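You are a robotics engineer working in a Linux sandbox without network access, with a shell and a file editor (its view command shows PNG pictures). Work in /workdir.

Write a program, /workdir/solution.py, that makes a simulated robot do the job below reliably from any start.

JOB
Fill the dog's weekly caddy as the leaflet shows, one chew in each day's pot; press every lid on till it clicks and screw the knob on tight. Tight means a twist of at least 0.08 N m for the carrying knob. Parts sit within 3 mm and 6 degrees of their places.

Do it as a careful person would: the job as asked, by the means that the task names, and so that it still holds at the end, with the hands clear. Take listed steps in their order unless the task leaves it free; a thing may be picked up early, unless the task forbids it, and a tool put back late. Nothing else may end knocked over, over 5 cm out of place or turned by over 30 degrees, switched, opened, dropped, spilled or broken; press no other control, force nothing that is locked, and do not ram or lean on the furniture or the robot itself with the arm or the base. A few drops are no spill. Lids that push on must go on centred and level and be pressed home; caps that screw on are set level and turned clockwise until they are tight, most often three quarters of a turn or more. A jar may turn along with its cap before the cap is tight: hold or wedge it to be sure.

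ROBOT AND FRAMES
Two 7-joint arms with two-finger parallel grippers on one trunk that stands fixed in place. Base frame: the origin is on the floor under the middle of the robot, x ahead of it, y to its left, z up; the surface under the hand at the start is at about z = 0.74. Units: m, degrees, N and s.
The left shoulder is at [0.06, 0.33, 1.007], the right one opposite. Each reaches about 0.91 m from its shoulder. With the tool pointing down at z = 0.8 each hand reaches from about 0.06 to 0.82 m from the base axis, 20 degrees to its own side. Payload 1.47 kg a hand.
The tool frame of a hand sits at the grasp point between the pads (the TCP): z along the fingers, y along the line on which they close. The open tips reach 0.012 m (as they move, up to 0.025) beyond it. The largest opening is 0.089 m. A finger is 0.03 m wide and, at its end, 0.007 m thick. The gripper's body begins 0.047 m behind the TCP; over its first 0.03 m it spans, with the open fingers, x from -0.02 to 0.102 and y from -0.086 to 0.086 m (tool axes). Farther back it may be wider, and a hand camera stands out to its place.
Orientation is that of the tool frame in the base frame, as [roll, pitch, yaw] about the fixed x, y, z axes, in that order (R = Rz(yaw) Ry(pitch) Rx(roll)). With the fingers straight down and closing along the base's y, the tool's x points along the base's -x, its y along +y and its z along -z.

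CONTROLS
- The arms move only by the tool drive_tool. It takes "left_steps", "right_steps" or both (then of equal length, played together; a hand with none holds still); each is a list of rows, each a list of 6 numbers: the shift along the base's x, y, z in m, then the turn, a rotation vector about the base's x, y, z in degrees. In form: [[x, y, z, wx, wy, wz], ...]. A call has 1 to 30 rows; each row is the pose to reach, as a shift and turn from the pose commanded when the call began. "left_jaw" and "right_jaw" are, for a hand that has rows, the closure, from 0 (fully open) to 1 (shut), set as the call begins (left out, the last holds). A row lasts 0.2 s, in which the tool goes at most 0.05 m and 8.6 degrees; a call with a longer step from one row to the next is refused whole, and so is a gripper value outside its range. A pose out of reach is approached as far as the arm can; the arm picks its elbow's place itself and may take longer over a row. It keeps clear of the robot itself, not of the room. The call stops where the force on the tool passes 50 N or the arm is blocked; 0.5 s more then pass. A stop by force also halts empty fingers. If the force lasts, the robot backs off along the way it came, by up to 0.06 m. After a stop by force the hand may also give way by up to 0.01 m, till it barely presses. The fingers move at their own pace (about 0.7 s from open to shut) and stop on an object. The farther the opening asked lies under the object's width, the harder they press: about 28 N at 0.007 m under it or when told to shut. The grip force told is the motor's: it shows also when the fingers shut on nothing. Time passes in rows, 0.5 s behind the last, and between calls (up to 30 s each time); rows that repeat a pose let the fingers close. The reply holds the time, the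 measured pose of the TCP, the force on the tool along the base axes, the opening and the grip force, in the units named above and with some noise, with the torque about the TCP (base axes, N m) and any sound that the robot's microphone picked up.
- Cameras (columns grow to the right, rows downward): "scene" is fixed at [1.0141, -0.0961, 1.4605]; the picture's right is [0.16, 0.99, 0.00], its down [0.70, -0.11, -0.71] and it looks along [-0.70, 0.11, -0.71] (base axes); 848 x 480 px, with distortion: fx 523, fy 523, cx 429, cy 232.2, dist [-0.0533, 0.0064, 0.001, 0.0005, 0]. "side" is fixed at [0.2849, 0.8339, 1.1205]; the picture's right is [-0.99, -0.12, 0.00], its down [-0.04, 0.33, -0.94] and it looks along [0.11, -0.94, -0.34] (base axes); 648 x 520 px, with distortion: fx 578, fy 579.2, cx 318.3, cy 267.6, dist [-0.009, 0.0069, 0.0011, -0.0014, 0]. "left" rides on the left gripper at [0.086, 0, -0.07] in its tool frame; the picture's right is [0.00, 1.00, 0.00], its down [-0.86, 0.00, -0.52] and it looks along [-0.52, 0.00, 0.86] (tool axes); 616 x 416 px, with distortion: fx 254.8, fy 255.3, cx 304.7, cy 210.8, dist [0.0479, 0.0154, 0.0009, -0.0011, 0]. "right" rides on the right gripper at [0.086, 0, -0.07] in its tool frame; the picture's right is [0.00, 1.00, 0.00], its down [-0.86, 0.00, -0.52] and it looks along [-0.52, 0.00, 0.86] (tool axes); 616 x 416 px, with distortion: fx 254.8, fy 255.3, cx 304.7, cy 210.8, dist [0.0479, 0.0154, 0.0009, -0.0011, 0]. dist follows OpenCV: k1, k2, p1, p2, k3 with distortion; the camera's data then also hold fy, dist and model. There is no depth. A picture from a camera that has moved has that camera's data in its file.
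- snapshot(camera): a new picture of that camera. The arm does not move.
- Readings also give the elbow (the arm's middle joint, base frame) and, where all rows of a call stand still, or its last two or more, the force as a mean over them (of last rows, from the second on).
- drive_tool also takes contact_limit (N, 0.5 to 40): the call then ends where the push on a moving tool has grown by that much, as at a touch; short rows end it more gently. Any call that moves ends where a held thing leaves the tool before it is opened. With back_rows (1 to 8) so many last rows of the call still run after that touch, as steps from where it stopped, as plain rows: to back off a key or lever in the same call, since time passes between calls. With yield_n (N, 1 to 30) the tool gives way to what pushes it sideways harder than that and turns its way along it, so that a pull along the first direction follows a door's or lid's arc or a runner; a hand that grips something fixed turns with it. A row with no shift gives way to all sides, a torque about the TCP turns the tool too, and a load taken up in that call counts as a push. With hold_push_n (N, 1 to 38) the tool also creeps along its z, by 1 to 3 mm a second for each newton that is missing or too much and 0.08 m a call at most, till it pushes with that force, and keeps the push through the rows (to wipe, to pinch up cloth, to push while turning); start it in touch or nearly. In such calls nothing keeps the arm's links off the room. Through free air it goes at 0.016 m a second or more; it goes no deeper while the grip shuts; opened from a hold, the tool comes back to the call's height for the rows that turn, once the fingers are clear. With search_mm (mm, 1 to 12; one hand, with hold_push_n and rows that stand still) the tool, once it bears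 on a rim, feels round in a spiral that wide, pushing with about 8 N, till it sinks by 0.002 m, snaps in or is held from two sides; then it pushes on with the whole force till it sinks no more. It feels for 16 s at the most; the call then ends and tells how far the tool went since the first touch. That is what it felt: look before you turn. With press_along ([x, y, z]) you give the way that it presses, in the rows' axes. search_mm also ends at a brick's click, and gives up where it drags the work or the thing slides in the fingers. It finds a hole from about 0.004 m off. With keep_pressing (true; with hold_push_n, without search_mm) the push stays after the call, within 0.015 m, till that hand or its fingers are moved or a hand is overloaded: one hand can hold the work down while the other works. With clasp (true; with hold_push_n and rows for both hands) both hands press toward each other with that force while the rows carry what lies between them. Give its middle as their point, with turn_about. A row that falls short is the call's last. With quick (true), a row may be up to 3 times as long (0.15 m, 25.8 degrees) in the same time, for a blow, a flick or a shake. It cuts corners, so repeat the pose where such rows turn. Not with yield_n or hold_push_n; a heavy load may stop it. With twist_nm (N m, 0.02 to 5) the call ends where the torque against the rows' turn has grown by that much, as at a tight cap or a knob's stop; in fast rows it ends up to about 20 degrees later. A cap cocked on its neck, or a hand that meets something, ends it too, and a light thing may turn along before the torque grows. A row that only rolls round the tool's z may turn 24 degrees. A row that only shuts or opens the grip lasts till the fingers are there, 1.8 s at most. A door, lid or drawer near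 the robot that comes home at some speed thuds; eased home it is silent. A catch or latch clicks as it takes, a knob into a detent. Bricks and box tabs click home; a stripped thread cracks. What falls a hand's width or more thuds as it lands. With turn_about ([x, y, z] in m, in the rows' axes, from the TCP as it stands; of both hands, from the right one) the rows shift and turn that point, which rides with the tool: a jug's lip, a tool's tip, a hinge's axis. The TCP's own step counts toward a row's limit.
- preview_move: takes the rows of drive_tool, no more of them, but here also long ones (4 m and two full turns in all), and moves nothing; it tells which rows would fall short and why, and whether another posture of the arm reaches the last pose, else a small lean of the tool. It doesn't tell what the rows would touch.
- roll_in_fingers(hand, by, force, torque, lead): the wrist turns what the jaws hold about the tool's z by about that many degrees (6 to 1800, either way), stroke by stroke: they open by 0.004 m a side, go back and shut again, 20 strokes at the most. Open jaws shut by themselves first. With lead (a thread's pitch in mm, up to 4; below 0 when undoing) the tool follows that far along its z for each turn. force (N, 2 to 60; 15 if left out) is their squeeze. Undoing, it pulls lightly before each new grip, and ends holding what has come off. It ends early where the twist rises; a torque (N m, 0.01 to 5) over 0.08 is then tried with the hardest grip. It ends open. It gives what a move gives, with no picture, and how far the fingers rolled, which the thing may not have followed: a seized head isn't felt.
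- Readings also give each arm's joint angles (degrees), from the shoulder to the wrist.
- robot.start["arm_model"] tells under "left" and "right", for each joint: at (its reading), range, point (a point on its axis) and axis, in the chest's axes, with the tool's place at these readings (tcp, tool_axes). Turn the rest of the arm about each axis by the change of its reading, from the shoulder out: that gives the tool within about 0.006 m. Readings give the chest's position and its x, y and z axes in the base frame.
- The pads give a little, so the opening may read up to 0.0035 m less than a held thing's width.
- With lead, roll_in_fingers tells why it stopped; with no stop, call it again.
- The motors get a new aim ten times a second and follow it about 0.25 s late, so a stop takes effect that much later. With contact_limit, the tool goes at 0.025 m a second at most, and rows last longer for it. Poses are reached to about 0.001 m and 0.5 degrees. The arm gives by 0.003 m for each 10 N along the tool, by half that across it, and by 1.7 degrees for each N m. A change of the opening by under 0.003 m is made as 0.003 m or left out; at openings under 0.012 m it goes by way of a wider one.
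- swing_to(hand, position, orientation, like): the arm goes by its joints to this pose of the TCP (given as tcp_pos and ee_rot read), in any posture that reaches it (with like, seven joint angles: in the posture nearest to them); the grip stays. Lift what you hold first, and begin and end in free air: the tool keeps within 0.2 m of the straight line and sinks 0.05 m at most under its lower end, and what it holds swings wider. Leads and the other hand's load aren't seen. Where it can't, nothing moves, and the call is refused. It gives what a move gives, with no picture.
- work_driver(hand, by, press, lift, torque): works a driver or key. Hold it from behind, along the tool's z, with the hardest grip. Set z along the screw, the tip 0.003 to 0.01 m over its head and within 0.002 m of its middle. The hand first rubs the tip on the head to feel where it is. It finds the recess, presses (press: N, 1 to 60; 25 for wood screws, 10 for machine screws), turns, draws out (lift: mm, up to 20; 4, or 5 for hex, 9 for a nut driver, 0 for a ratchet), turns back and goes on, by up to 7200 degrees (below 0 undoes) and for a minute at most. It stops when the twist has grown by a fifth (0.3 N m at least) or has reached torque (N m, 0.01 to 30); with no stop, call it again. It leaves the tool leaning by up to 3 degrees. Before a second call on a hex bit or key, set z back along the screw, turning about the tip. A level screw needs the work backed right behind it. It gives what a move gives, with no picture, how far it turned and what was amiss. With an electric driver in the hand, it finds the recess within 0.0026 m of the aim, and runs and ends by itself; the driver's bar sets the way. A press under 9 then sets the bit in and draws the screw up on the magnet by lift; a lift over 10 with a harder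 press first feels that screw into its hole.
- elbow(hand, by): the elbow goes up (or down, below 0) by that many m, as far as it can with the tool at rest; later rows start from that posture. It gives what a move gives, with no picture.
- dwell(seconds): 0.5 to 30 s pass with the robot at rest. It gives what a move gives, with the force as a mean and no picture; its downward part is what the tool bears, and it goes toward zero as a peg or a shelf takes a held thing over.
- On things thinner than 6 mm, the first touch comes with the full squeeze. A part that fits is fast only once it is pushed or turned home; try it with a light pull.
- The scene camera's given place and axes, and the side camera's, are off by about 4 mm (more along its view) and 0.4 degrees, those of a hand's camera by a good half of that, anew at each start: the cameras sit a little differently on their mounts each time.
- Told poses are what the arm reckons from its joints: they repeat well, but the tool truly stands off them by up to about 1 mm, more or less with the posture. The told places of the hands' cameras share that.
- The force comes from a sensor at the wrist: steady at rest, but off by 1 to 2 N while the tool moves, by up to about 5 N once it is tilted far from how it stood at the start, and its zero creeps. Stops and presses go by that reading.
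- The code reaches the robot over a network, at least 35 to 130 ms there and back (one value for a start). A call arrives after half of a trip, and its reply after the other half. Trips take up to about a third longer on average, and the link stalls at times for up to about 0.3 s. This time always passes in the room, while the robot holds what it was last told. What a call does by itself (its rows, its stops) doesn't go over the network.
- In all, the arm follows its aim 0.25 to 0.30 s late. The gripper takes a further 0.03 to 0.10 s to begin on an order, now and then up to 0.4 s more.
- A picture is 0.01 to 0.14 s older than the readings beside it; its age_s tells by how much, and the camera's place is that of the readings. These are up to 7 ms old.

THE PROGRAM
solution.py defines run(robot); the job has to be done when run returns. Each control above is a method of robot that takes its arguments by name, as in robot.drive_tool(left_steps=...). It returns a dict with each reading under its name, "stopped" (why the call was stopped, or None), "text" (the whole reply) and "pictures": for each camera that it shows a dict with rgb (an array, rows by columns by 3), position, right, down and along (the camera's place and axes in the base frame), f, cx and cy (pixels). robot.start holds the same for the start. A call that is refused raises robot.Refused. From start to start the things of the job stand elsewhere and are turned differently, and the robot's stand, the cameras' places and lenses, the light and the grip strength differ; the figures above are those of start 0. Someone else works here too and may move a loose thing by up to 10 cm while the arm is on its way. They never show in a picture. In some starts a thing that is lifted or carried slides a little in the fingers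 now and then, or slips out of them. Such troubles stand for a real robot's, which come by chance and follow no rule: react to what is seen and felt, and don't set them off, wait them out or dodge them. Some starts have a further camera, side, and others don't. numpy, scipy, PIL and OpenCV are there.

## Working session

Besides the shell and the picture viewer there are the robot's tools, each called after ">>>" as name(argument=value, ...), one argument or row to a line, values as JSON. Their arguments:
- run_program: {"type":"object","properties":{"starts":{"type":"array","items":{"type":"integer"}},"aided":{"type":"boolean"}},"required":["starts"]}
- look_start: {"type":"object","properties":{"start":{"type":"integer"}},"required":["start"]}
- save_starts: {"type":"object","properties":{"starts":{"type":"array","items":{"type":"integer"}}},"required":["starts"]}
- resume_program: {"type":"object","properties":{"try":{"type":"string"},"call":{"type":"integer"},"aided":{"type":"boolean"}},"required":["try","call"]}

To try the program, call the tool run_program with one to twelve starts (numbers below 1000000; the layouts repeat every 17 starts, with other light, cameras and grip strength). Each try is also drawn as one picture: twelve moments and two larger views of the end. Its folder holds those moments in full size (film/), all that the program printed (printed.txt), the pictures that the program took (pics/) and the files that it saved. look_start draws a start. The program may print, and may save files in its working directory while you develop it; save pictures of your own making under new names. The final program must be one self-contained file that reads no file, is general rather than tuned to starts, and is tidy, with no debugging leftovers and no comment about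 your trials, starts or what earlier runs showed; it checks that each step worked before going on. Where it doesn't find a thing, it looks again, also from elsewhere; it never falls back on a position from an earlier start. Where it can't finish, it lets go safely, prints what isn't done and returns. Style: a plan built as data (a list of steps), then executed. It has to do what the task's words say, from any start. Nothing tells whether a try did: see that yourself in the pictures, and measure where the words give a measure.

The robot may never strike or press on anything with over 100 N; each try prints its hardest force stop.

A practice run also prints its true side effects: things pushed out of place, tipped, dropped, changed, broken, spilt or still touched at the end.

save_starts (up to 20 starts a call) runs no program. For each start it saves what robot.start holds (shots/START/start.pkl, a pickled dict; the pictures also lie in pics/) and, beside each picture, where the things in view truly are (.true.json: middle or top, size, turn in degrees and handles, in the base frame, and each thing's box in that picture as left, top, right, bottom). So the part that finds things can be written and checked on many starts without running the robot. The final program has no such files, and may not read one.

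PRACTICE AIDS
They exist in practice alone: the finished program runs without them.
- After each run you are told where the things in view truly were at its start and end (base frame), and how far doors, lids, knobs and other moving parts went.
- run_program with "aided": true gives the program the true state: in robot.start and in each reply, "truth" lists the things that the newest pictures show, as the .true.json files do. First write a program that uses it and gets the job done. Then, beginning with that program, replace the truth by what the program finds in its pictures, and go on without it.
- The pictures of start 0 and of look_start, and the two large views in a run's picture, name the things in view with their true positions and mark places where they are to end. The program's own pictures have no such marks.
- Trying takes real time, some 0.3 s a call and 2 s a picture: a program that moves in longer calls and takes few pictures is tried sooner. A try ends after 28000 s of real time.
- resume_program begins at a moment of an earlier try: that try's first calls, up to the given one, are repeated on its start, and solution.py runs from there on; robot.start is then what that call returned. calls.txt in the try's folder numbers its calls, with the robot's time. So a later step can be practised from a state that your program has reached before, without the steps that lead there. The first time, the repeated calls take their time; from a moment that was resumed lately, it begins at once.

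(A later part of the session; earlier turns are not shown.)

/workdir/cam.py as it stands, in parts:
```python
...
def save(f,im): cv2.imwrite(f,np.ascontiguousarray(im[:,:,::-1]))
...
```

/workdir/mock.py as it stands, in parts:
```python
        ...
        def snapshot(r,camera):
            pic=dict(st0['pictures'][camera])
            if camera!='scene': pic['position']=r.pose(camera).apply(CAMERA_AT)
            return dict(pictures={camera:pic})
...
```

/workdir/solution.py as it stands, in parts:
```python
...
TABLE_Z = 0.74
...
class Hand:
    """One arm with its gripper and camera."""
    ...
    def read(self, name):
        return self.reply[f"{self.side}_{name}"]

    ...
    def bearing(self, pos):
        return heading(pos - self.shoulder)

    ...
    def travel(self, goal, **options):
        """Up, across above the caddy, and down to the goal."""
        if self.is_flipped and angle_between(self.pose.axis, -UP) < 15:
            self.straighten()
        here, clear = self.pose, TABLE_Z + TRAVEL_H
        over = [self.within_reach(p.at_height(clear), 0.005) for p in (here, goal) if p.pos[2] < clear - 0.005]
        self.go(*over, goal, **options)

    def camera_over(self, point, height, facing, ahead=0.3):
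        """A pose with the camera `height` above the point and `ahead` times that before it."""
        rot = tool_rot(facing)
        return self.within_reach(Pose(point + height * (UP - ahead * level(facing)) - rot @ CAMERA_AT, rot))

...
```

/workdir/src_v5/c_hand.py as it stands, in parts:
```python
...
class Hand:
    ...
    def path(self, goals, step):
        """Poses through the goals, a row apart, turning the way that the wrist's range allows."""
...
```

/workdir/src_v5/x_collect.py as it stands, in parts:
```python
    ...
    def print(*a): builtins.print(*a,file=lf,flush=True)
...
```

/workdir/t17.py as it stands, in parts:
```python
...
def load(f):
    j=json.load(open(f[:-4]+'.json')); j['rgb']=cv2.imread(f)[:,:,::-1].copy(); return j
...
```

```bash
cd /workdir && md5sum solution.py final_019.py && wc -l solution.py && ls runs/019_start216 && ls runs/019_start216/pics | tail -12 && tail -32 runs/019_start216/calls.txt | cut -c1-220; cat runs/019_start216/printed.txt
```

```text
7816593b0b2683cd603a9f6b955a0738  solution.py
7816593b0b2683cd603a9f6b955a0738  final_019.py
1648 solution.py
calls.txt
film
film.png
pics
printed.txt
solution.py
362_right.json
362_right.png
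364_right.json
364_right.png
371_right.json
371_right.png
383_right.json
383_right.png
385_right.json
385_right.png
392_right.json
392_right.png
350 568.8 s drive_tool
351 569.9 s drive_tool
352 598.9 s roll_in_fingers
353 600.0 s drive_tool
354 629.0 s roll_in_fingers
355 630.0 s drive_tool
356 659.0 s roll_in_fingers
357 660.0 s drive_tool
358 689.5 s roll_in_fingers
359 690.6 s drive_tool
360 719.6 s roll_in_fingers
361 720.6 s drive_tool
362 748.6 s roll_in_fingers
363 753.5 s drive_tool
364 754.7 s drive_tool
365 756.7 s drive_tool
366 757.9 s drive_tool
367 759.1 s drive_tool
368 760.4 s drive_tool
369 761.6 s drive_tool
370 762.8 s drive_tool
371 764.1 s drive_tool
372 765.3 s drive_tool
373 766.5 s drive_tool
374 767.8 s drive_tool
375 769.0 s drive_tool
376 770.4 s drive_tool
377 771.5 s drive_tool
378 772.5 s drive_tool
379 774.6 s drive_tool
380 775.6 s drive_tool
381 779.4 s drive_tool
```

View /workdir/runs/019_start216/pics/392_right.png

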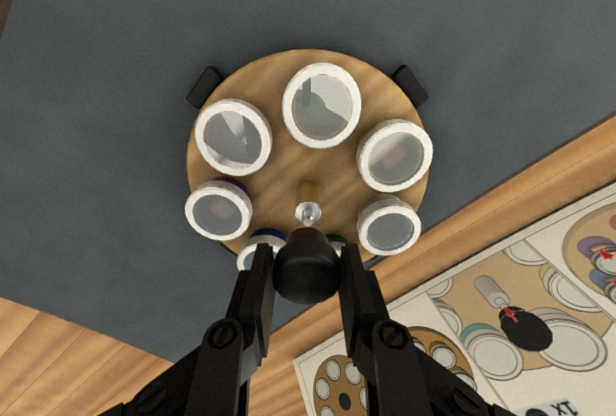

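View /workdir/runs/019_start216/film.png

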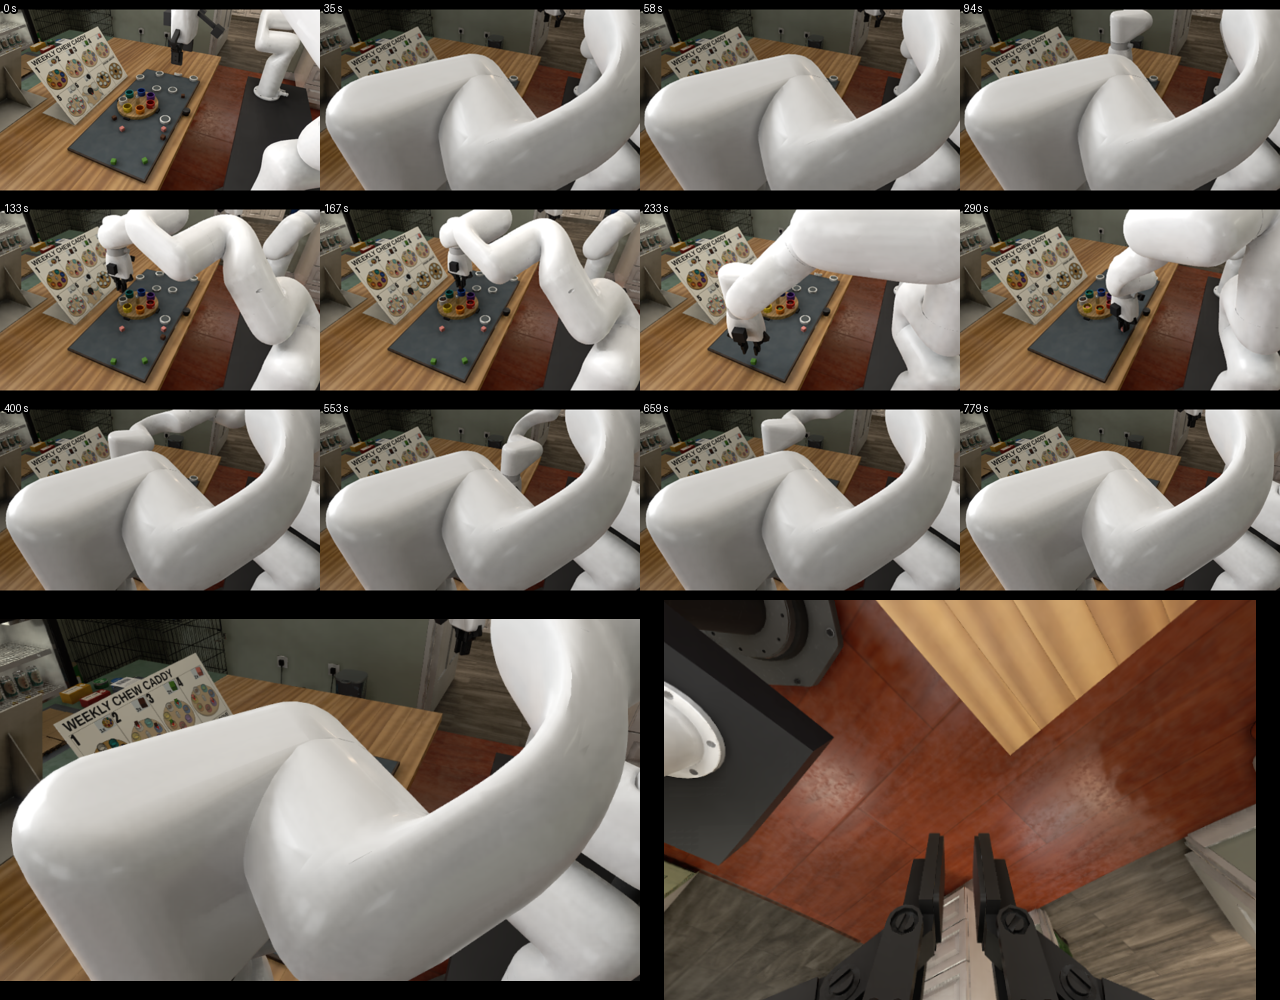

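```bash
cd /workdir && ls runs/019_start216/film; ls runs/019_start216/pics | tr '\n' ' '; echo; grep -n "^def \|^class \|^    def " solution.py | tail -70
```

```text
00_0s.png
01_35s.png
02_58s.png
03_94s.png
04_133s.png
05_167s.png
06_233s.png
07_290s.png
08_400s.png
09_553s.png
10_659s.png
11_779s.png
000_left.json 000_left.png 000_right.json 000_right.png 000_scene.json 000_scene.png 000_side.json 000_side.png 016_left.json 016_left.png 019_left.json 019_left.png 021_left.json 021_left.png 024_left.json 024_left.png 026_left.json 026_left.png 033_right.json 033_right.png 036_right.json 036_right.png 038_right.json 038_right.png 041_right.json 041_right.png 043_right.json 043_right.png 046_right.json 046_right.png 048_right.json 048_right.png 055_right.json 055_right.png 063_right.json 063_right.png 070_right.json 070_right.png 076_right.json 076_right.png 080_left.json 080_left.png 082_left.json 082_left.png 090_left.json 090_left.png 097_left.json 097_left.png 103_left.json 103_left.png 105_left.json 105_left.png 107_left.json 107_left.png 114_left.json 114_left.png 121_left.json 121_left.png 127_left.json 127_left.png 130_left.json 130_left.png 132_left.json 132_left.png 139_left.json 139_left.png 146_left.json 146_left.png 151_left.json 151_left.png 157_left.json 157_left.png 159_left.json 159_left.png 162_left.json 162_left.png 168_left.json 168_left.png 175_left.json 175_left.png 177_left.json 177_left.png 179_left.json 179_left.png 186_left.json 186_left.png 192_left.json 192_left.png 198_left.json 198_left.png 200_left.json 200_left.png 202_left.json 202_left.png 209_left.json 209_left.png 215_left.json 215_left.png 221_left.json 221_left.png 223_left.json 223_left.png 225_left.json 225_left.png 227_left.json 227_left.png 234_left.json 234_left.png 246_left.json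 246_left.png 249_right.json 249_right.png 251_right.json 251_right.png 258_right.json 258_right.png 270_right.json 270_right.png 272_right.json 272_right.png 275_right.json 275_right.png 281_right.json 281_right.png 293_right.json 293_right.png 295_right.json 295_right.png 298_right.json 298_right.png 304_right.json 304_right.png 316_right.json 316_right.png 318_right.json 318_right.png 320_right.json 320_right.png 326_right.json 326_right.png 338_right.json 338_right.png 340_right.json 340_right.png 342_right.json 342_right.png 349_right.json 349_right.png 360_right.json 360_right.png 362_right.json 362_right.png 364_right.json 364_right.png 371_right.json 371_right.png 383_right.json 383_right.png 385_right.json 385_right.png 392_right.json 392_right.png 
859:    def touch(self, goal, beyond=0.004):
864:    def is_holding(self):
867:    def look(self):
882:class Style:
889:    def cost(self):
900:class Seat:
908:class Grip:
917:def finger_points(opening):
924:def body_points(opening):
930:def column(pos, radius, top):
934:def obstacles_of(caddy, parts, pots=(), closed=DAYS):
949:def clearance(points, obstacles):
954:def holds(hand, kind, seat, style, picking=False):
985:def any_facing(kind, square=True):
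989:def best_grip(hand, part, others, seats, styles):
1007:def final_seat(caddy, kind, day):
1020:def free_seats(hand, taker, part, others, count=3):
1033:def ease_of_seating(hand, kind, day):
1040:def fingertip(point, facing, lean, opening):
1046:def best_touch(hand, point, leans, opening, spin=0.0):
1062:def best_view(hand, point, height):
1064:    def cost(pose):
1087:class Job:
1090:    def __init__(self, robot):
1098:    def use(self, hand):
1106:    def picture(self, camera):
1109:    def find_caddy(self):
1123:    def survey(self, _):
1147:    def sweep(self, round_):
1157:    def take_stock(self, view, margin=0.0, least=0.5, fallen=None):
1173:    def look_on_caddy(self, kind):
1180:    def note_drop(self, kind):
1184:    def doubts(self, part):
1189:    def search(self, kind):
1205:    def track_caddy(self, view):
1221:    def look_in_pot(self, step):
1234:    def choose(self, step):
1249:    def plan_grip(self, part, step, taker):
1263:    def find_again(self, part):
1282:    def approach(self, part, step, taker):
1305:    def close_on(self, part):
1318:    def pick(self, part, grip):
1330:    def aim(self, place, seat):
1336:    def let_go(self, wider=JAW_PLAY, back=0.03):
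1342:    def set_down(self, place, seat, taker=None):
1350:    def set_aside(self):
1362:    def bring(self, step):
1378:    def line_up(self, place, step):
1396:    def seat(self, tool, within):
1408:    def lay_fingers_on(self, point, leans, opening, spin=0.0):
1418:    def fill(self, step):
1434:    def square_up(self, step, leeway=1.0):
1449:    def recheck(self, step):
1453:    def nudge(self, top, shift, spin):
1464:    def close(self, step):
1479:    def press(self, force):
1482:    def press_home(self, lid):
1496:    def stays_on(self, lid, place):
1513:    def start_knob(self, step):
1520:    def over_stud(self, top, winding):
1526:    def grip_knob(self):
1533:    def run_down(self):
1547:    def tighten(self):
1563:    def screw(self, step):
1577:    def recover(self):
1594:    def attempt(self, step):
1608:    def stand_clear(self, _):
1615:class Step:
1627:def build_plan():
1641:def run(robot):
```

```bash
cd /workdir && sed -n 690,880p solution.py
```

```text
        self.other_shoulder = self.shoulder * [1, -1, 1]
        self.mount = Pose(np.zeros(3))
        self.bench = self.held = None
        self.sounds, self.bad_poses = [], []
        self.cramped = False

    def read(self, name):
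        return self.reply[f"{self.side}_{name}"]

    @property
    def pose(self):
        return Pose(np.array(self.read("tcp_pos"), float),
                    Rotation.from_euler("xyz", self.read("ee_rot"), degrees=True).as_matrix())

    @property
    def opening(self):
        return self.read("grip_width")

    def bearing(self, pos):
        return heading(pos - self.shoulder)

    def winding(self, pose):
        """The wrist's turn, 0 to 360; both ends have the camera on the shoulder's side."""
        return (facing_of(pose.rot) - self.bearing(pose.pos)) % 360

    def stretch(self, pose):
        """The distance from the shoulder to the wrist, and the wrist's bend with the elbow up."""
        arm = pose.pos - WRIST_BACK * pose.axis - self.shoulder
        along = arm @ pose.axis
        across = np.linalg.norm(arm - along * pose.axis) - WRIST_ASIDE
        span = np.hypot(along, across)
        slope = np.arccos(np.clip((span ** 2 + FOREARM ** 2 - UPPER_ARM ** 2) / (2 * span * FOREARM), -1, 1))
        return span, np.degrees(np.arctan2(across, along) - slope) - FOREARM_KINK

    def spare_reach(self, pose):
        span = self.stretch(pose)[0]
        crowding = flat_distance(pose.apply([[0, 0, -WRIST_BACK], CAMERA_AT]), self.other_shoulder) - [0.18, 0.11]
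        return min(ARM_SPAN - span, span - ARM_FOLD, *crowding)

    def can_reach(self, pose, spare=0.012):
        return self.spare_reach(pose) > spare and 25 <= self.winding(pose) <= 335

    def strain(self, pose):
        """A cost for poses near the end of the reach, with a straight wrist, or like one that went wrong."""
        wrist = pose.pos - WRIST_BACK * pose.axis
        alike = sum(pose.is_near(bad, 0.06, 14) + (np.linalg.norm(bad.pos - WRIST_BACK * bad.axis - wrist) < 0.04)
                    for bad in self.bad_poses)
        return 60 * max(0, 0.03 - self.spare_reach(pose)) + 0.15 * max(0, 24 - self.stretch(pose)[1]) + alike

    @property
    def is_flipped(self):
        """Whether the wrist has turned over, which shortens the reach."""
        angles = self.read("joint angles")
        return abs(angles[4]) > 110 or angles[5] < 0

    def within_reach(self, pose, spare=0.015):
        """The pose, drawn toward the shoulder or away from it as far as is needed to reach it."""
        inward = level(self.bearing(pose.pos)) * np.sign(0.45 - flat_distance(pose.pos, self.shoulder))
        for _ in range(100):
            if self.spare_reach(pose) > spare:
                break
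            pose = pose.shifted(0.004 * inward)
        return pose

    def note(self, reply):
        self.reply = reply
        if reply.get("heard"):
            self.sounds.append(str(reply["heard"]))
        return reply["stopped"]

    def drive(self, rows, opening=None, **limits):
        """Plays rows that count from the pose last commanded; returns why they stopped, if they did."""
        order = {f"{self.side}_steps": [[float(v) for v in row] for row in rows]}
        if opening is not None:
            order[f"{self.side}_jaw"] = float(np.clip(1 - opening / FULL_OPENING, 0, 1))
        return self.note(self.robot.drive_tool(**order, **limits))

    def shift(self, by, step=0.03, rest=0, **options):
        count = max(1, int(np.ceil(np.linalg.norm(by) / step)))
        return self.drive([np.r_[by * min(1, (i + 1) / count), 0, 0, 0] for i in range(count + rest)], **options)

    def set_opening(self, opening):
        return self.drive([np.zeros(6)] * 3, opening)

    def path(self, goals, step):
        """Poses through the goals, a row apart, turning the way that the wrist's range allows."""
        start, poses = self.pose, []
        joint = 180 + self.sign * self.read("joint angles")[6]
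        wound = joint + wrap(self.winding(start) - joint)
        for goal in goals:
            spin = self.winding(goal) - wound + wrap(self.bearing(goal.pos) - self.bearing(start.pos))
            tilts = [Rotation.from_matrix(swing(-UP, p.axis)).as_rotvec(degrees=True) for p in (start, goal)]
            count = int(np.ceil(max(1, np.linalg.norm(goal.pos - start.pos) / step,
                                    np.hypot(spin, 1.3 * np.linalg.norm(tilts[1] - tilts[0])) / 7.5)))
            for t in np.arange(1, count + 1) / count:
                rot = turn((1 - t) * tilts[0] + t * tilts[1], 1) @ tool_rot(facing_of(start.rot) + t * spin)
                poses.append(Pose((1 - t) * start.pos + t * goal.pos, rot))
            start, wound = goal, self.winding(goal)
        return poses

    def move(self, *goals, step=0.04, rest=1, **options):
        """Goes through the goals; returns why it stopped, if it did."""
        start = self.pose
        poses = self.path(goals, step)
        poses += poses[-1:] * rest
        for first in range(0, len(poses), 22):
            part = poses[first:first + 22]
            stopped = self.drive([np.r_[p.pos - start.pos, Rotation.from_matrix(p.rot @ start.rot.T)
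                                        .as_rotvec(degrees=True)] for p in part], **options)
            if stopped:
                return stopped
            start = part[-1]
        return None

    def go(self, *goals, **options):
        """A move through free air that has to arrive."""
        for _ in range(2):
            stopped = self.move(*goals, **options)
            if stopped:
                raise Setback(f"the {self.side} hand's move ended early: {stopped}")
            if self.pose.is_near(goals[-1], 0.0025, 2):
                return
            goals = goals[-1:]
        if not self.pose.is_near(goals[-1], 0.004, 3):
            self.bad_poses.append(goals[-1])
            self.cramped = True
            raise Setback(f"the {self.side} hand fell short of its goal")

    def travel(self, goal, **options):
        """Up, across above the caddy, and down to the goal."""
        if self.is_flipped and angle_between(self.pose.axis, -UP) < 15:
            self.straighten()
        here, clear = self.pose, TABLE_Z + TRAVEL_H
        over = [self.within_reach(p.at_height(clear), 0.005) for p in (here, goal) if p.pos[2] < clear - 0.005]
        self.go(*over, goal, **options)

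    def camera_over(self, point, height, facing, ahead=0.3):
        """A pose with the camera `height` above the point and `ahead` times that before it."""
        rot = tool_rot(facing)
        return self.within_reach(Pose(point + height * (UP - ahead * level(facing)) - rot @ CAMERA_AT, rot))

    def inward(self, point, winding=90):
        """The facing that has the camera on the side of the robot's middle."""
        return self.bearing(point) + self.sign * winding

    @property
    def home(self):
        spot = np.array([0.32, self.sign * 0.58, TABLE_Z + 0.25])
        return Pose(spot, tool_rot(self.inward(spot)))

    def park(self):
        if np.linalg.norm(self.pose.pos - self.home.pos) > 0.02:
            self.travel(self.home, step=0.048)
            if abs(self.read("joint angles")[2]) > 60:
                self.straighten()

    def straighten(self):
        """Goes to the parking place and there swings the elbow upright and the wrist well within its range."""
        here, home = self.pose, self.home
        self.move(here.at_height(max(here.pos[2], home.pos[2] - 0.08)), Pose(home.pos, here.rot), step=0.048)
        like = [float(-self.sign * self.bearing(home.pos)), -35, 0, 135, 0, 80, -90]
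        angles = Rotation.from_matrix(home.rot).as_euler("xyz", degrees=True)
        self.note(self.robot.swing_to(hand=self.side, position=home.pos.tolist(),
                                      orientation=angles.tolist(), like=like))
        self.cramped = False

    def back_off(self, by, **options):
        self.shift(-by * self.pose.axis, 0.015, **options)

    def touch(self, goal, beyond=0.004):
        """Feels down to the goal and a little beyond; returns how far above it something was met."""
        self.move(goal.shifted(-beyond * UP), step=0.003, contact_limit=5)
        return self.pose.pos[2] - goal.pos[2]

    def is_holding(self):
        return self.held is not None and -0.0045 < self.opening - self.held.kind.width < 0.0075

    def look(self):
        view = View(self.robot.snapshot(camera=self.side)["pictures"][self.side], self.mount)
        hide_fingers(view, self.pose, self.opening)
        measure_tones(view, self.bench)
        return view


# ---------------------------------------------------------------- choosing how to hold a part

FINGER_HALF = 0.015
JAW_PLAY = 0.014
LEAST_BITE = 0.0038
```

```bash
cd /workdir && sed -n 1060,1125p solution.py; sed -n 1505,1648p solution.py; cat runs/019_start216/pics/392_right.json
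```

```text
def best_view(hand, point, height):
    """The handiest pose that has the camera straight above the point."""
    def cost(pose):
        return (100 * flat_distance(pose.apply(CAMERA_AT), point) + hand.strain(pose)
                + 100 * max(0, 0.01 - hand.bench.leaflet_gap(pose.apply(body_points(0.03))))
                + 0.01 * abs(hand.winding(pose) - hand.winding(hand.pose)))

    return min((hand.camera_over(point, height, hand.bearing(point) + winding, 0.03)
                for winding in range(60, 301, 15)), key=cost)


# ---------------------------------------------------------------- the job

SQUEEZE = 0.007
HOVER = 0.05
ATTEMPTS = 12
PRESS_OPENING, PRESS_FORCES = 0.030, (20, 29, 38)
KNOB_PITCH, KNOB_TOP_H = 1.25, 0.094
TWIST_AIMED_AT, TWIST_ENOUGH = 0.18, 0.12
SWEEPS = (((0.02, 0.24), 0.27, 0.0, 0.5),  # where across the board, how high, margin round it, least score
          ((0.12, 0.36), 0.22, 0.05, 0.42),
          ((0.0, 0.2, 0.42), 0.33, 0.12, 0.35))
STILL = [np.zeros(6)]


class Job:
    """What is known of the table, and the things that the hands can do on it."""

    def __init__(self, robot):
        self.robot = robot
        self.hands = [Hand(robot, side) for side in ("left", "right")]
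        self.hand = self.hands[0]
        self.parts, self.missed, self.closed = [], [], []
        self.dropped, self.unsought = set(), set()
        self.tries, self.last_look, self.knob_started = 0, None, False

    def use(self, hand):
        for other in self.hands:
            if other is not hand:
                other.park()
        self.hand = hand

    # -------- looking

    def picture(self, camera):
        return View(self.robot.snapshot(camera=camera)["pictures"][camera])

    def find_caddy(self):
        """The caddy's rough pose from fresh pictures, taken from ever more places till it shows."""
        views = [self.picture("scene")]
        for hand, across in product(self.hands, (0.1, -0.1)):
            if spot_caddy(views) is not None:
                break
            self.use(hand)
            hand.travel(hand.camera_over(np.array([0.52, across * hand.sign, TABLE_Z]), 0.33, hand.sign * 90, 0.55))
            views += [self.picture(hand.side), self.picture("scene")]
        caddy = spot_caddy(views)
        if caddy is None:
            raise Setback("the caddy was not found")
        return caddy

    def survey(self, _):
        """Finds the caddy, learns how each camera sits on its hand, and takes stock of the parts."""
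        caddy = None if self.tries else spot_caddy([View(p) for p in self.robot.start["pictures"].values()])
            hand.shift(0.0012 * UP, rest=2)
            if before - hand.read("force")[2] > 3:
                self.let_go()
                return True
        return False

    # -------- the knob

    def start_knob(self, step):
        """Stands the knob on the stud."""
        tool = self.line_up(self.bring(step), step)
        self.seat(tool, 0.002)
        self.hand.set_opening(KNOB.width + JAW_PLAY)
        self.hand.held = None

    def over_stud(self, top, winding):
        """The tool's pose for turning the knob when its top is at this height."""
        stud = self.hand.bench.caddy.pos
        return Pose(np.r_[stud[:2], top - KNOB.bite + 0.002 + tip_reach(KNOB.width)],
                    tool_rot(self.hand.bearing(stud) + winding))

    def grip_knob(self):
        self.hand.set_opening(KNOB.width - SQUEEZE)
        if abs(self.hand.opening - KNOB.width) > 0.004:
            self.knob_started = False
            self.note_drop(KNOB)
            raise Setback("the knob is not on the stud")

    def run_down(self):
        """Rolls the knob down its thread till the twist rises."""
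        hand, top = self.hand, TABLE_Z + STUD_H + KNOB.height - 0.0035
        hand.travel(self.over_stud(top, 180), opening=KNOB.width + JAW_PLAY)
        self.grip_knob()
        hand.set_opening(KNOB.width + JAW_PLAY)
        for _ in range(9):
            hand.go(self.over_stud(top, 180), opening=KNOB.width + JAW_PLAY)
            stopped = hand.note(self.robot.roll_in_fingers(hand=hand.side, by=360, force=20, torque=0.06,
                                                           lead=KNOB_PITCH))
            if stopped:
                return
            top = max(top - KNOB_PITCH / 1000, TABLE_Z + KNOB_TOP_H)

    def tighten(self):
        """Turns the knob in small steps till the wrist bears the twist; bears down if the caddy turns along."""
        hand = self.hand
        hand.go(self.over_stud(TABLE_Z + KNOB_TOP_H, 220), opening=KNOB.width + JAW_PLAY)
        hand.drive(3 * STILL)
        idle = hand.read("torque")[2]
        self.grip_knob()
        for count in range(22):
            hand.drive([[0, 0, 0, 0, 0, -1.5]] * 3, **({"hold_push_n": 12} if count >= 16 else {}))
            twist = hand.read("torque")[2] - idle
            if twist >= TWIST_AIMED_AT:
                break
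        hand.set_opening(KNOB.width + JAW_PLAY)
        hand.back_off(0.025)
        return twist

    def screw(self, step):
        """Screws the knob on, and feels that it has gone all the way down."""
        if not self.knob_started:
            self.start_knob(step)
            self.knob_started = True
        self.run_down()
        twist = self.tighten()
        above = self.lay_fingers_on(self.hand.bench.caddy.pos + KNOB_TOP_H * UP, (0,), 0.015)
        self.hand.back_off(0.03)
        if twist < TWIST_ENOUGH or abs(above) > 0.0025:
            raise Setback(f"the knob is not tight: twist {twist:.2f} N m, {1000 * above:.0f} mm short of its seat")

    # -------- carrying out the plan

    def recover(self):
        """Brings the working hand, empty, into free air."""
        hand = self.hand
        if hand.held and not hand.is_holding():
            lost, hand.held = Part(hand.held.kind, (hand.pose @ hand.held.pose).at_height(TABLE_Z + 0.02), 0.0), None
            self.note_drop(lost.kind)
            if not hand.bench.on_caddy(lost.pose.pos):
                self.parts.append(lost)
        if not hand.held and hand.opening > 0.005 and hand.read("grasp_force") > 5:
            hand.set_opening(hand.opening + 0.008)
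        if hand.pose.pos[2] < TABLE_Z + TRAVEL_H - 0.01:
            hand.back_off(0.04)
        if hand.cramped:
            hand.straighten()
        if hand.held:
            self.set_aside()

    def attempt(self, step):
        """Carries the step out, trying again after setbacks; returns why it failed, if it did."""
        trouble = None
        for self.tries in range(ATTEMPTS):
            try:
                if trouble or self.hand.held:
                    self.recover()
                return step.action(self, step)
            except Impossible as reason:
                return reason
            except Exception as setback:
                trouble = setback
        return trouble

    def stand_clear(self, _):
        self.recover()
        for hand in self.hands:
            hand.park()


@dataclass(eq=False)
class Step:
    """One thing to do, with the earlier steps that have to have worked."""
    title: str
    action: object
    kind: Kind = None
    day: str = None
    needs: tuple = ()


LEAFLET = {JOINT: ("Mon", "Thu", "Sat"), PROBIOTIC: ("Tue", "Fri"), SALMON: ("Wed", "Sun")}


def build_plan():
    survey = Step("find the caddy and the parts", Job.survey)
    fills = [Step(f"put a {kind.name} in the {day} pot", Job.fill, kind, day, (survey,))
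             for kind, days in LEAFLET.items() for day in days]
    plan = [survey]
    for fill in fills:
        plan += [fill, Step(f"square up the {fill.day} chew", Job.square_up, fill.kind, fill.day, (fill,))]
    for fill in sorted(fills, key=lambda step: DAYS.index(step.day)):
        plan += [Step(f"check the {fill.day} chew", Job.recheck, fill.kind, fill.day, (fill,)),
                 Step(f"press a lid on the {fill.day} pot", Job.close, LID, fill.day, (fill,))]
    return [*plan, Step("screw the knob on tight", Job.screw, KNOB, needs=(survey,)),
            Step("take the hands clear", Job.stand_clear)]


def run(robot):
    job, done = Job(robot), []
    for step in build_plan():
        trouble = job.attempt(step) if all(need in done for need in step.needs) else "an earlier step failed"
        if trouble:
            print(f"Not done: {step.title} ({trouble})")
        else:
            done.append(step)
{"position": [0.5356, 0.0889, 0.9485], "right": [0.7121, 0.7021, -0.0021], "down": [0.6026, -0.6095, 0.5152], "along": [0.3604, -0.3681, -0.857], "f": 254.8, "cx": 304.7, "cy": 210.8, "fy": 255.3, "dist": [0.0479, 0.0154, 0.0009, -0.0011, 0], "model": "radial", "age_s": 0.019}
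```

```bash
cd /workdir && cp final_019.py solution.py && cat >> solution.py <<'EOF'


def run(robot):
    hand = Hand(robot, "right")
    point = np.array([0.596, 0.028, TABLE_Z + 0.04])
    for height, ahead in ((0.26, 0.1), (0.22, 0.55)):
        hand.travel(hand.camera_over(point, height, hand.bearing(point) + 150, ahead), opening=0.085)
        robot.snapshot(camera="right")
    robot.snapshot(camera="side")
EOF
python3 -c "import ast;ast.parse(open('solution.py').read())" && sed -n 680,692p solution.py
```

```text
class Hand:
    """One arm with its gripper and camera."""

    def __init__(self, robot, side):
        self.robot, self.side = robot, side
        self.sign = 1 if side == "left" else -1
        self.reply = robot.start
        self.shoulder = np.array(robot.start["chest position"]) + robot.start["arm_model"][side]["point"][0]
        self.other_shoulder = self.shoulder * [1, -1, 1]
        self.mount = Pose(np.zeros(3))
        self.bench = self.held = None
```

```bash
cd /workdir && python3 - <<'EOF'
s=open('solution.py').read()
s=s.replace('''def run(robot):
    hand = Hand(robot, "right")
''','''def run(robot):
    import pickle
    if "arm_model" not in robot.start:
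        robot.start["arm_model"] = {"right": {"point": [[0.06, -0.33, 0.0]]}}
    robot.start.setdefault("chest position", [0, 0, 1.007])
    hand = Hand(robot, "right")
''')
open('solution.py','w').write(s)
EOF
tail -16 solution.py; ls shots | head -3; python3 -c "
import pickle;d=pickle.load(open('shots/0/start.pkl','rb'));print(d['arm_model']['right']['point'][0], d['chest position'])"
```

```text
            print(f"Not done: {step.title} ({trouble})")
        else:
            done.append(step)


def run(robot):
    import pickle
    if "arm_model" not in robot.start:
        robot.start["arm_model"] = {"right": {"point": [[0.06, -0.33, 0.0]]}}
    robot.start.setdefault("chest position", [0, 0, 1.007])
    hand = Hand(robot, "right")
    point = np.array([0.596, 0.028, TABLE_Z + 0.04])
    for height, ahead in ((0.26, 0.1), (0.22, 0.55)):
        hand.travel(hand.camera_over(point, height, hand.bearing(point) + 150, ahead), opening=0.085)
        robot.snapshot(camera="right")
    robot.snapshot(camera="side")
0
1
10
[0.06, -0.33, 0.0] [0.0001, 0.0001, 1.0069]
```

>>> resume_program(
  try="019_start216",
  call=381,
)

```text
start 216: the program ran to its end; ended at 786 s after 5 calls; force stops 0; side effects: none; picture: runs/020_start216/film.png
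truly, at the start (base frame, m): joint chew middle [0.642, 0.148, 0.76], turned 65.0 degrees; probiotic chew middle [0.428, 0.285, 0.76], turned 54.0 degrees; salmon chew middle [0.578, 0.189, 0.76], turned 68.0 degrees; joint chew middle [0.431, -0.112, 0.76], turned 20.0 degrees; probiotic chew middle [0.522, 0.331, 0.76], turned -74.0 degrees; joint chew middle [0.414, 0.164, 0.76], turned 82.0 degrees; salmon chew middle [0.428, 0.124, 0.76], turned -109.0 degrees; window lid middle [0.445, 0.07, 0.758], turned 134.0 degrees; window lid middle [0.494, -0.139, 0.758], turned 150.0 degrees; window lid middle [0.524, -0.3, 0.754], turned -1.0 degrees; window lid middle [0.431, -0.286, 0.758], turned -89.0 degrees; window lid middle [0.698, -0.181, 0.758], turned -15.0 degrees; window lid middle [0.617, -0.256, 0.758], turned -91.0 degrees; window lid middle [0.571, -0.118, 0.758], turned 82.0 degrees; carrying knob middle [0.381, -0.015, 0.755], turned 114.0 degrees; chew caddy parts board middle [0.555, 0.03, 0.75], turned -90.0 degrees
truly, at the end (base frame, m): joint chew middle [0.654, 0.056, 0.778], turned 89.0 degrees; probiotic chew middle [0.557, 0.08, 0.778], turned -1.0 degrees; salmon chew middle [0.611, 0.091, 0.778], turned 89.0 degrees; joint chew middle [0.532, 0.03, 0.778], turned -1.0 degrees; probiotic chew middle [0.653, 0.0, 0.778], turned -90.0 degrees; joint chew middle [0.609, -0.033, 0.778], turned 89.0 degrees; salmon chew middle [0.555, -0.02, 0.778], turned -91.0 degrees; window lid middle [0.531, 0.03, 0.791], turned 118.0 degrees; window lid middle [0.61, 0.092, 0.791], turned 168.0 degrees; window lid middle [0.554, -0.02, 0.791], turned 48.0 degrees; window lid middle [0.608, -0.033, 0.791], turned -77.0 degrees; window lid middle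 [0.653, 0.056, 0.791], turned -59.0 degrees; window lid middle [0.652, 0.001, 0.791], turned -72.0 degrees; window lid middle [0.556, 0.08, 0.791], turned 90.0 degrees; carrying knob middle [0.595, 0.029, 0.819], turned 99.0 degrees; weekly chew caddy middle [0.595, 0.029, 0.783], turned -91.0 degrees
```

```bash
cd /workdir && cp final_019.py solution.py && md5sum solution.py && ls runs/020_start216/pics; cat runs/020_start216/printed.txt
```

```text
7816593b0b2683cd603a9f6b955a0738  solution.py
436_right.json
436_right.png
438_right.json
438_right.png
439_side.json
439_side.png
```

View /workdir/runs/020_start216/film.png

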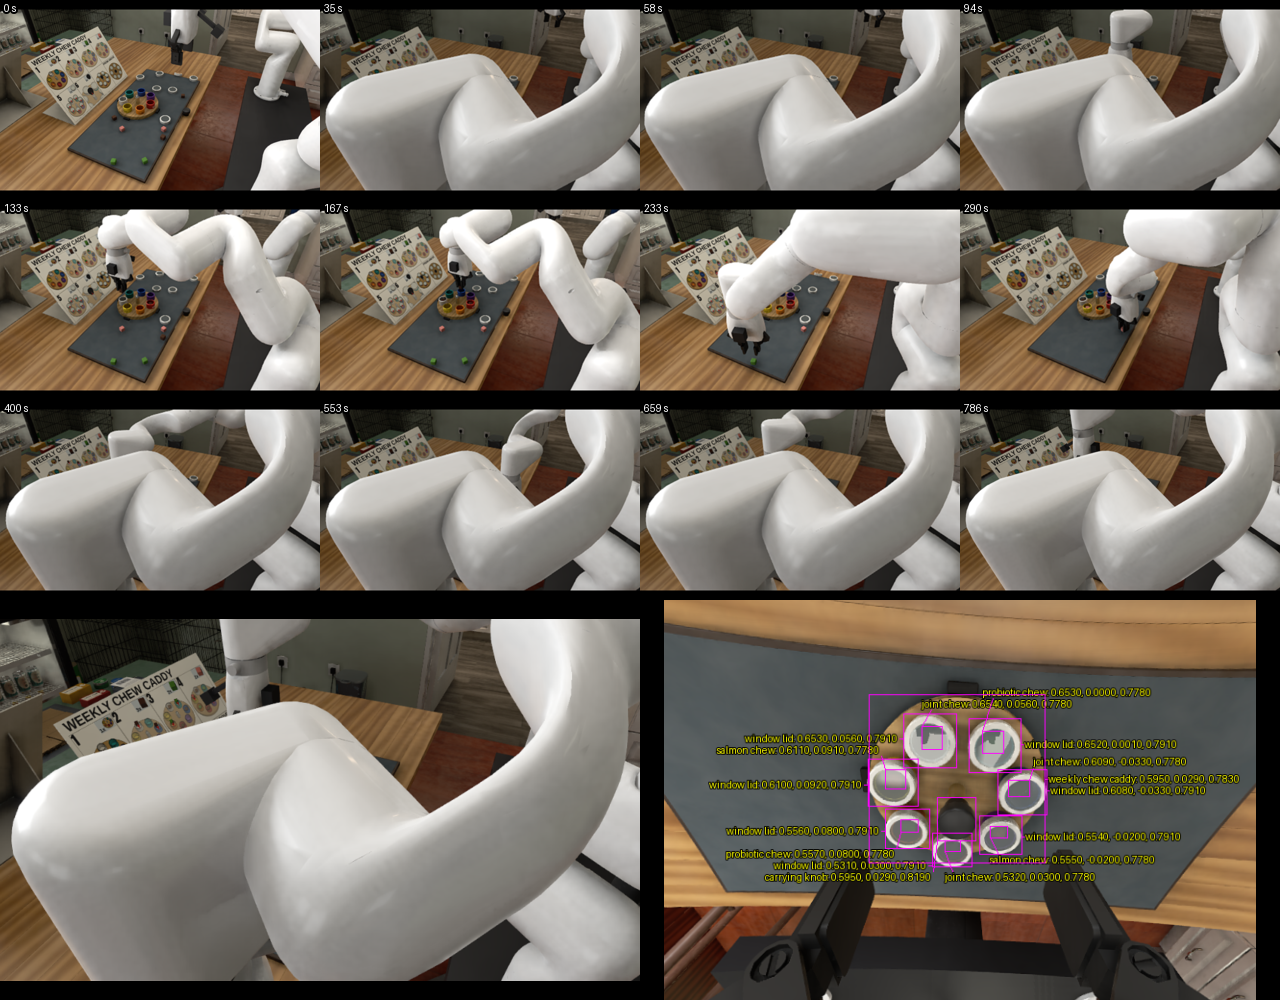

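```bash
cd /workdir && for d in runs/019_start*; do echo "$d calls=$(wc -l < $d/calls.txt) last=$(tail -1 $d/calls.txt) pics=$(ls $d/pics/*.png | wc -l) rolls=$(grep -c roll_in $d/calls.txt) swings=$(grep -c swing $d/calls.txt)"; done
python3 - <<'EOF'
import glob, os
from PIL import Image, ImageDraw
fs=[f for f in sorted(glob.glob('/workdir/runs/019_start215/pics/*.png')) if not os.path.basename(f).startswith('000')]
print(len(fs))
W,H=200,135
for k in range(0,len(fs),56):
    part=fs[k:k+56]
    sheet=Image.new('RGB',(8*W,7*H))
    for i,f in enumerate(part):
        im=Image.open(f).convert('RGB').resize((W,H))
        ImageDraw.Draw(im).text((2,2),os.path.basename(f)[:-4],fill=(255,255,0))
        sheet.paste(im,((i%8)*W,(i//8)*H))
    sheet.save(f'/tmp/s215_{k//56}.png')
EOF
```

```text
runs/019_start212 calls=392 last=392 757.0 s drive_tool pics=81 rolls=6 swings=4
runs/019_start213 calls=400 last=400 770.8 s drive_tool pics=83 rolls=6 swings=4
runs/019_start214 calls=373 last=373 753.7 s drive_tool pics=79 rolls=6 swings=3
runs/019_start215 calls=473 last=473 920.8 s drive_tool pics=101 rolls=6 swings=4
runs/019_start216 calls=381 last=381 779.4 s drive_tool pics=81 rolls=6 swings=3
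runs/019_start217 calls=382 last=382 810.4 s drive_tool pics=82 rolls=6 swings=2
runs/019_start218 calls=365 last=365 732.2 s drive_tool pics=77 rolls=6 swings=4
runs/019_start219 calls=397 last=397 776.6 s drive_tool pics=83 rolls=6 swings=4
runs/019_start220 calls=413 last=413 843.8 s drive_tool pics=87 rolls=6 swings=3
runs/019_start221 calls=401 last=401 791.9 s drive_tool pics=85 rolls=6 swings=4
runs/019_start222 calls=407 last=407 858.3 s drive_tool pics=87 rolls=6 swings=4
runs/019_start223 calls=421 last=421 826.0 s drive_tool pics=87 rolls=6 swings=4
97
```

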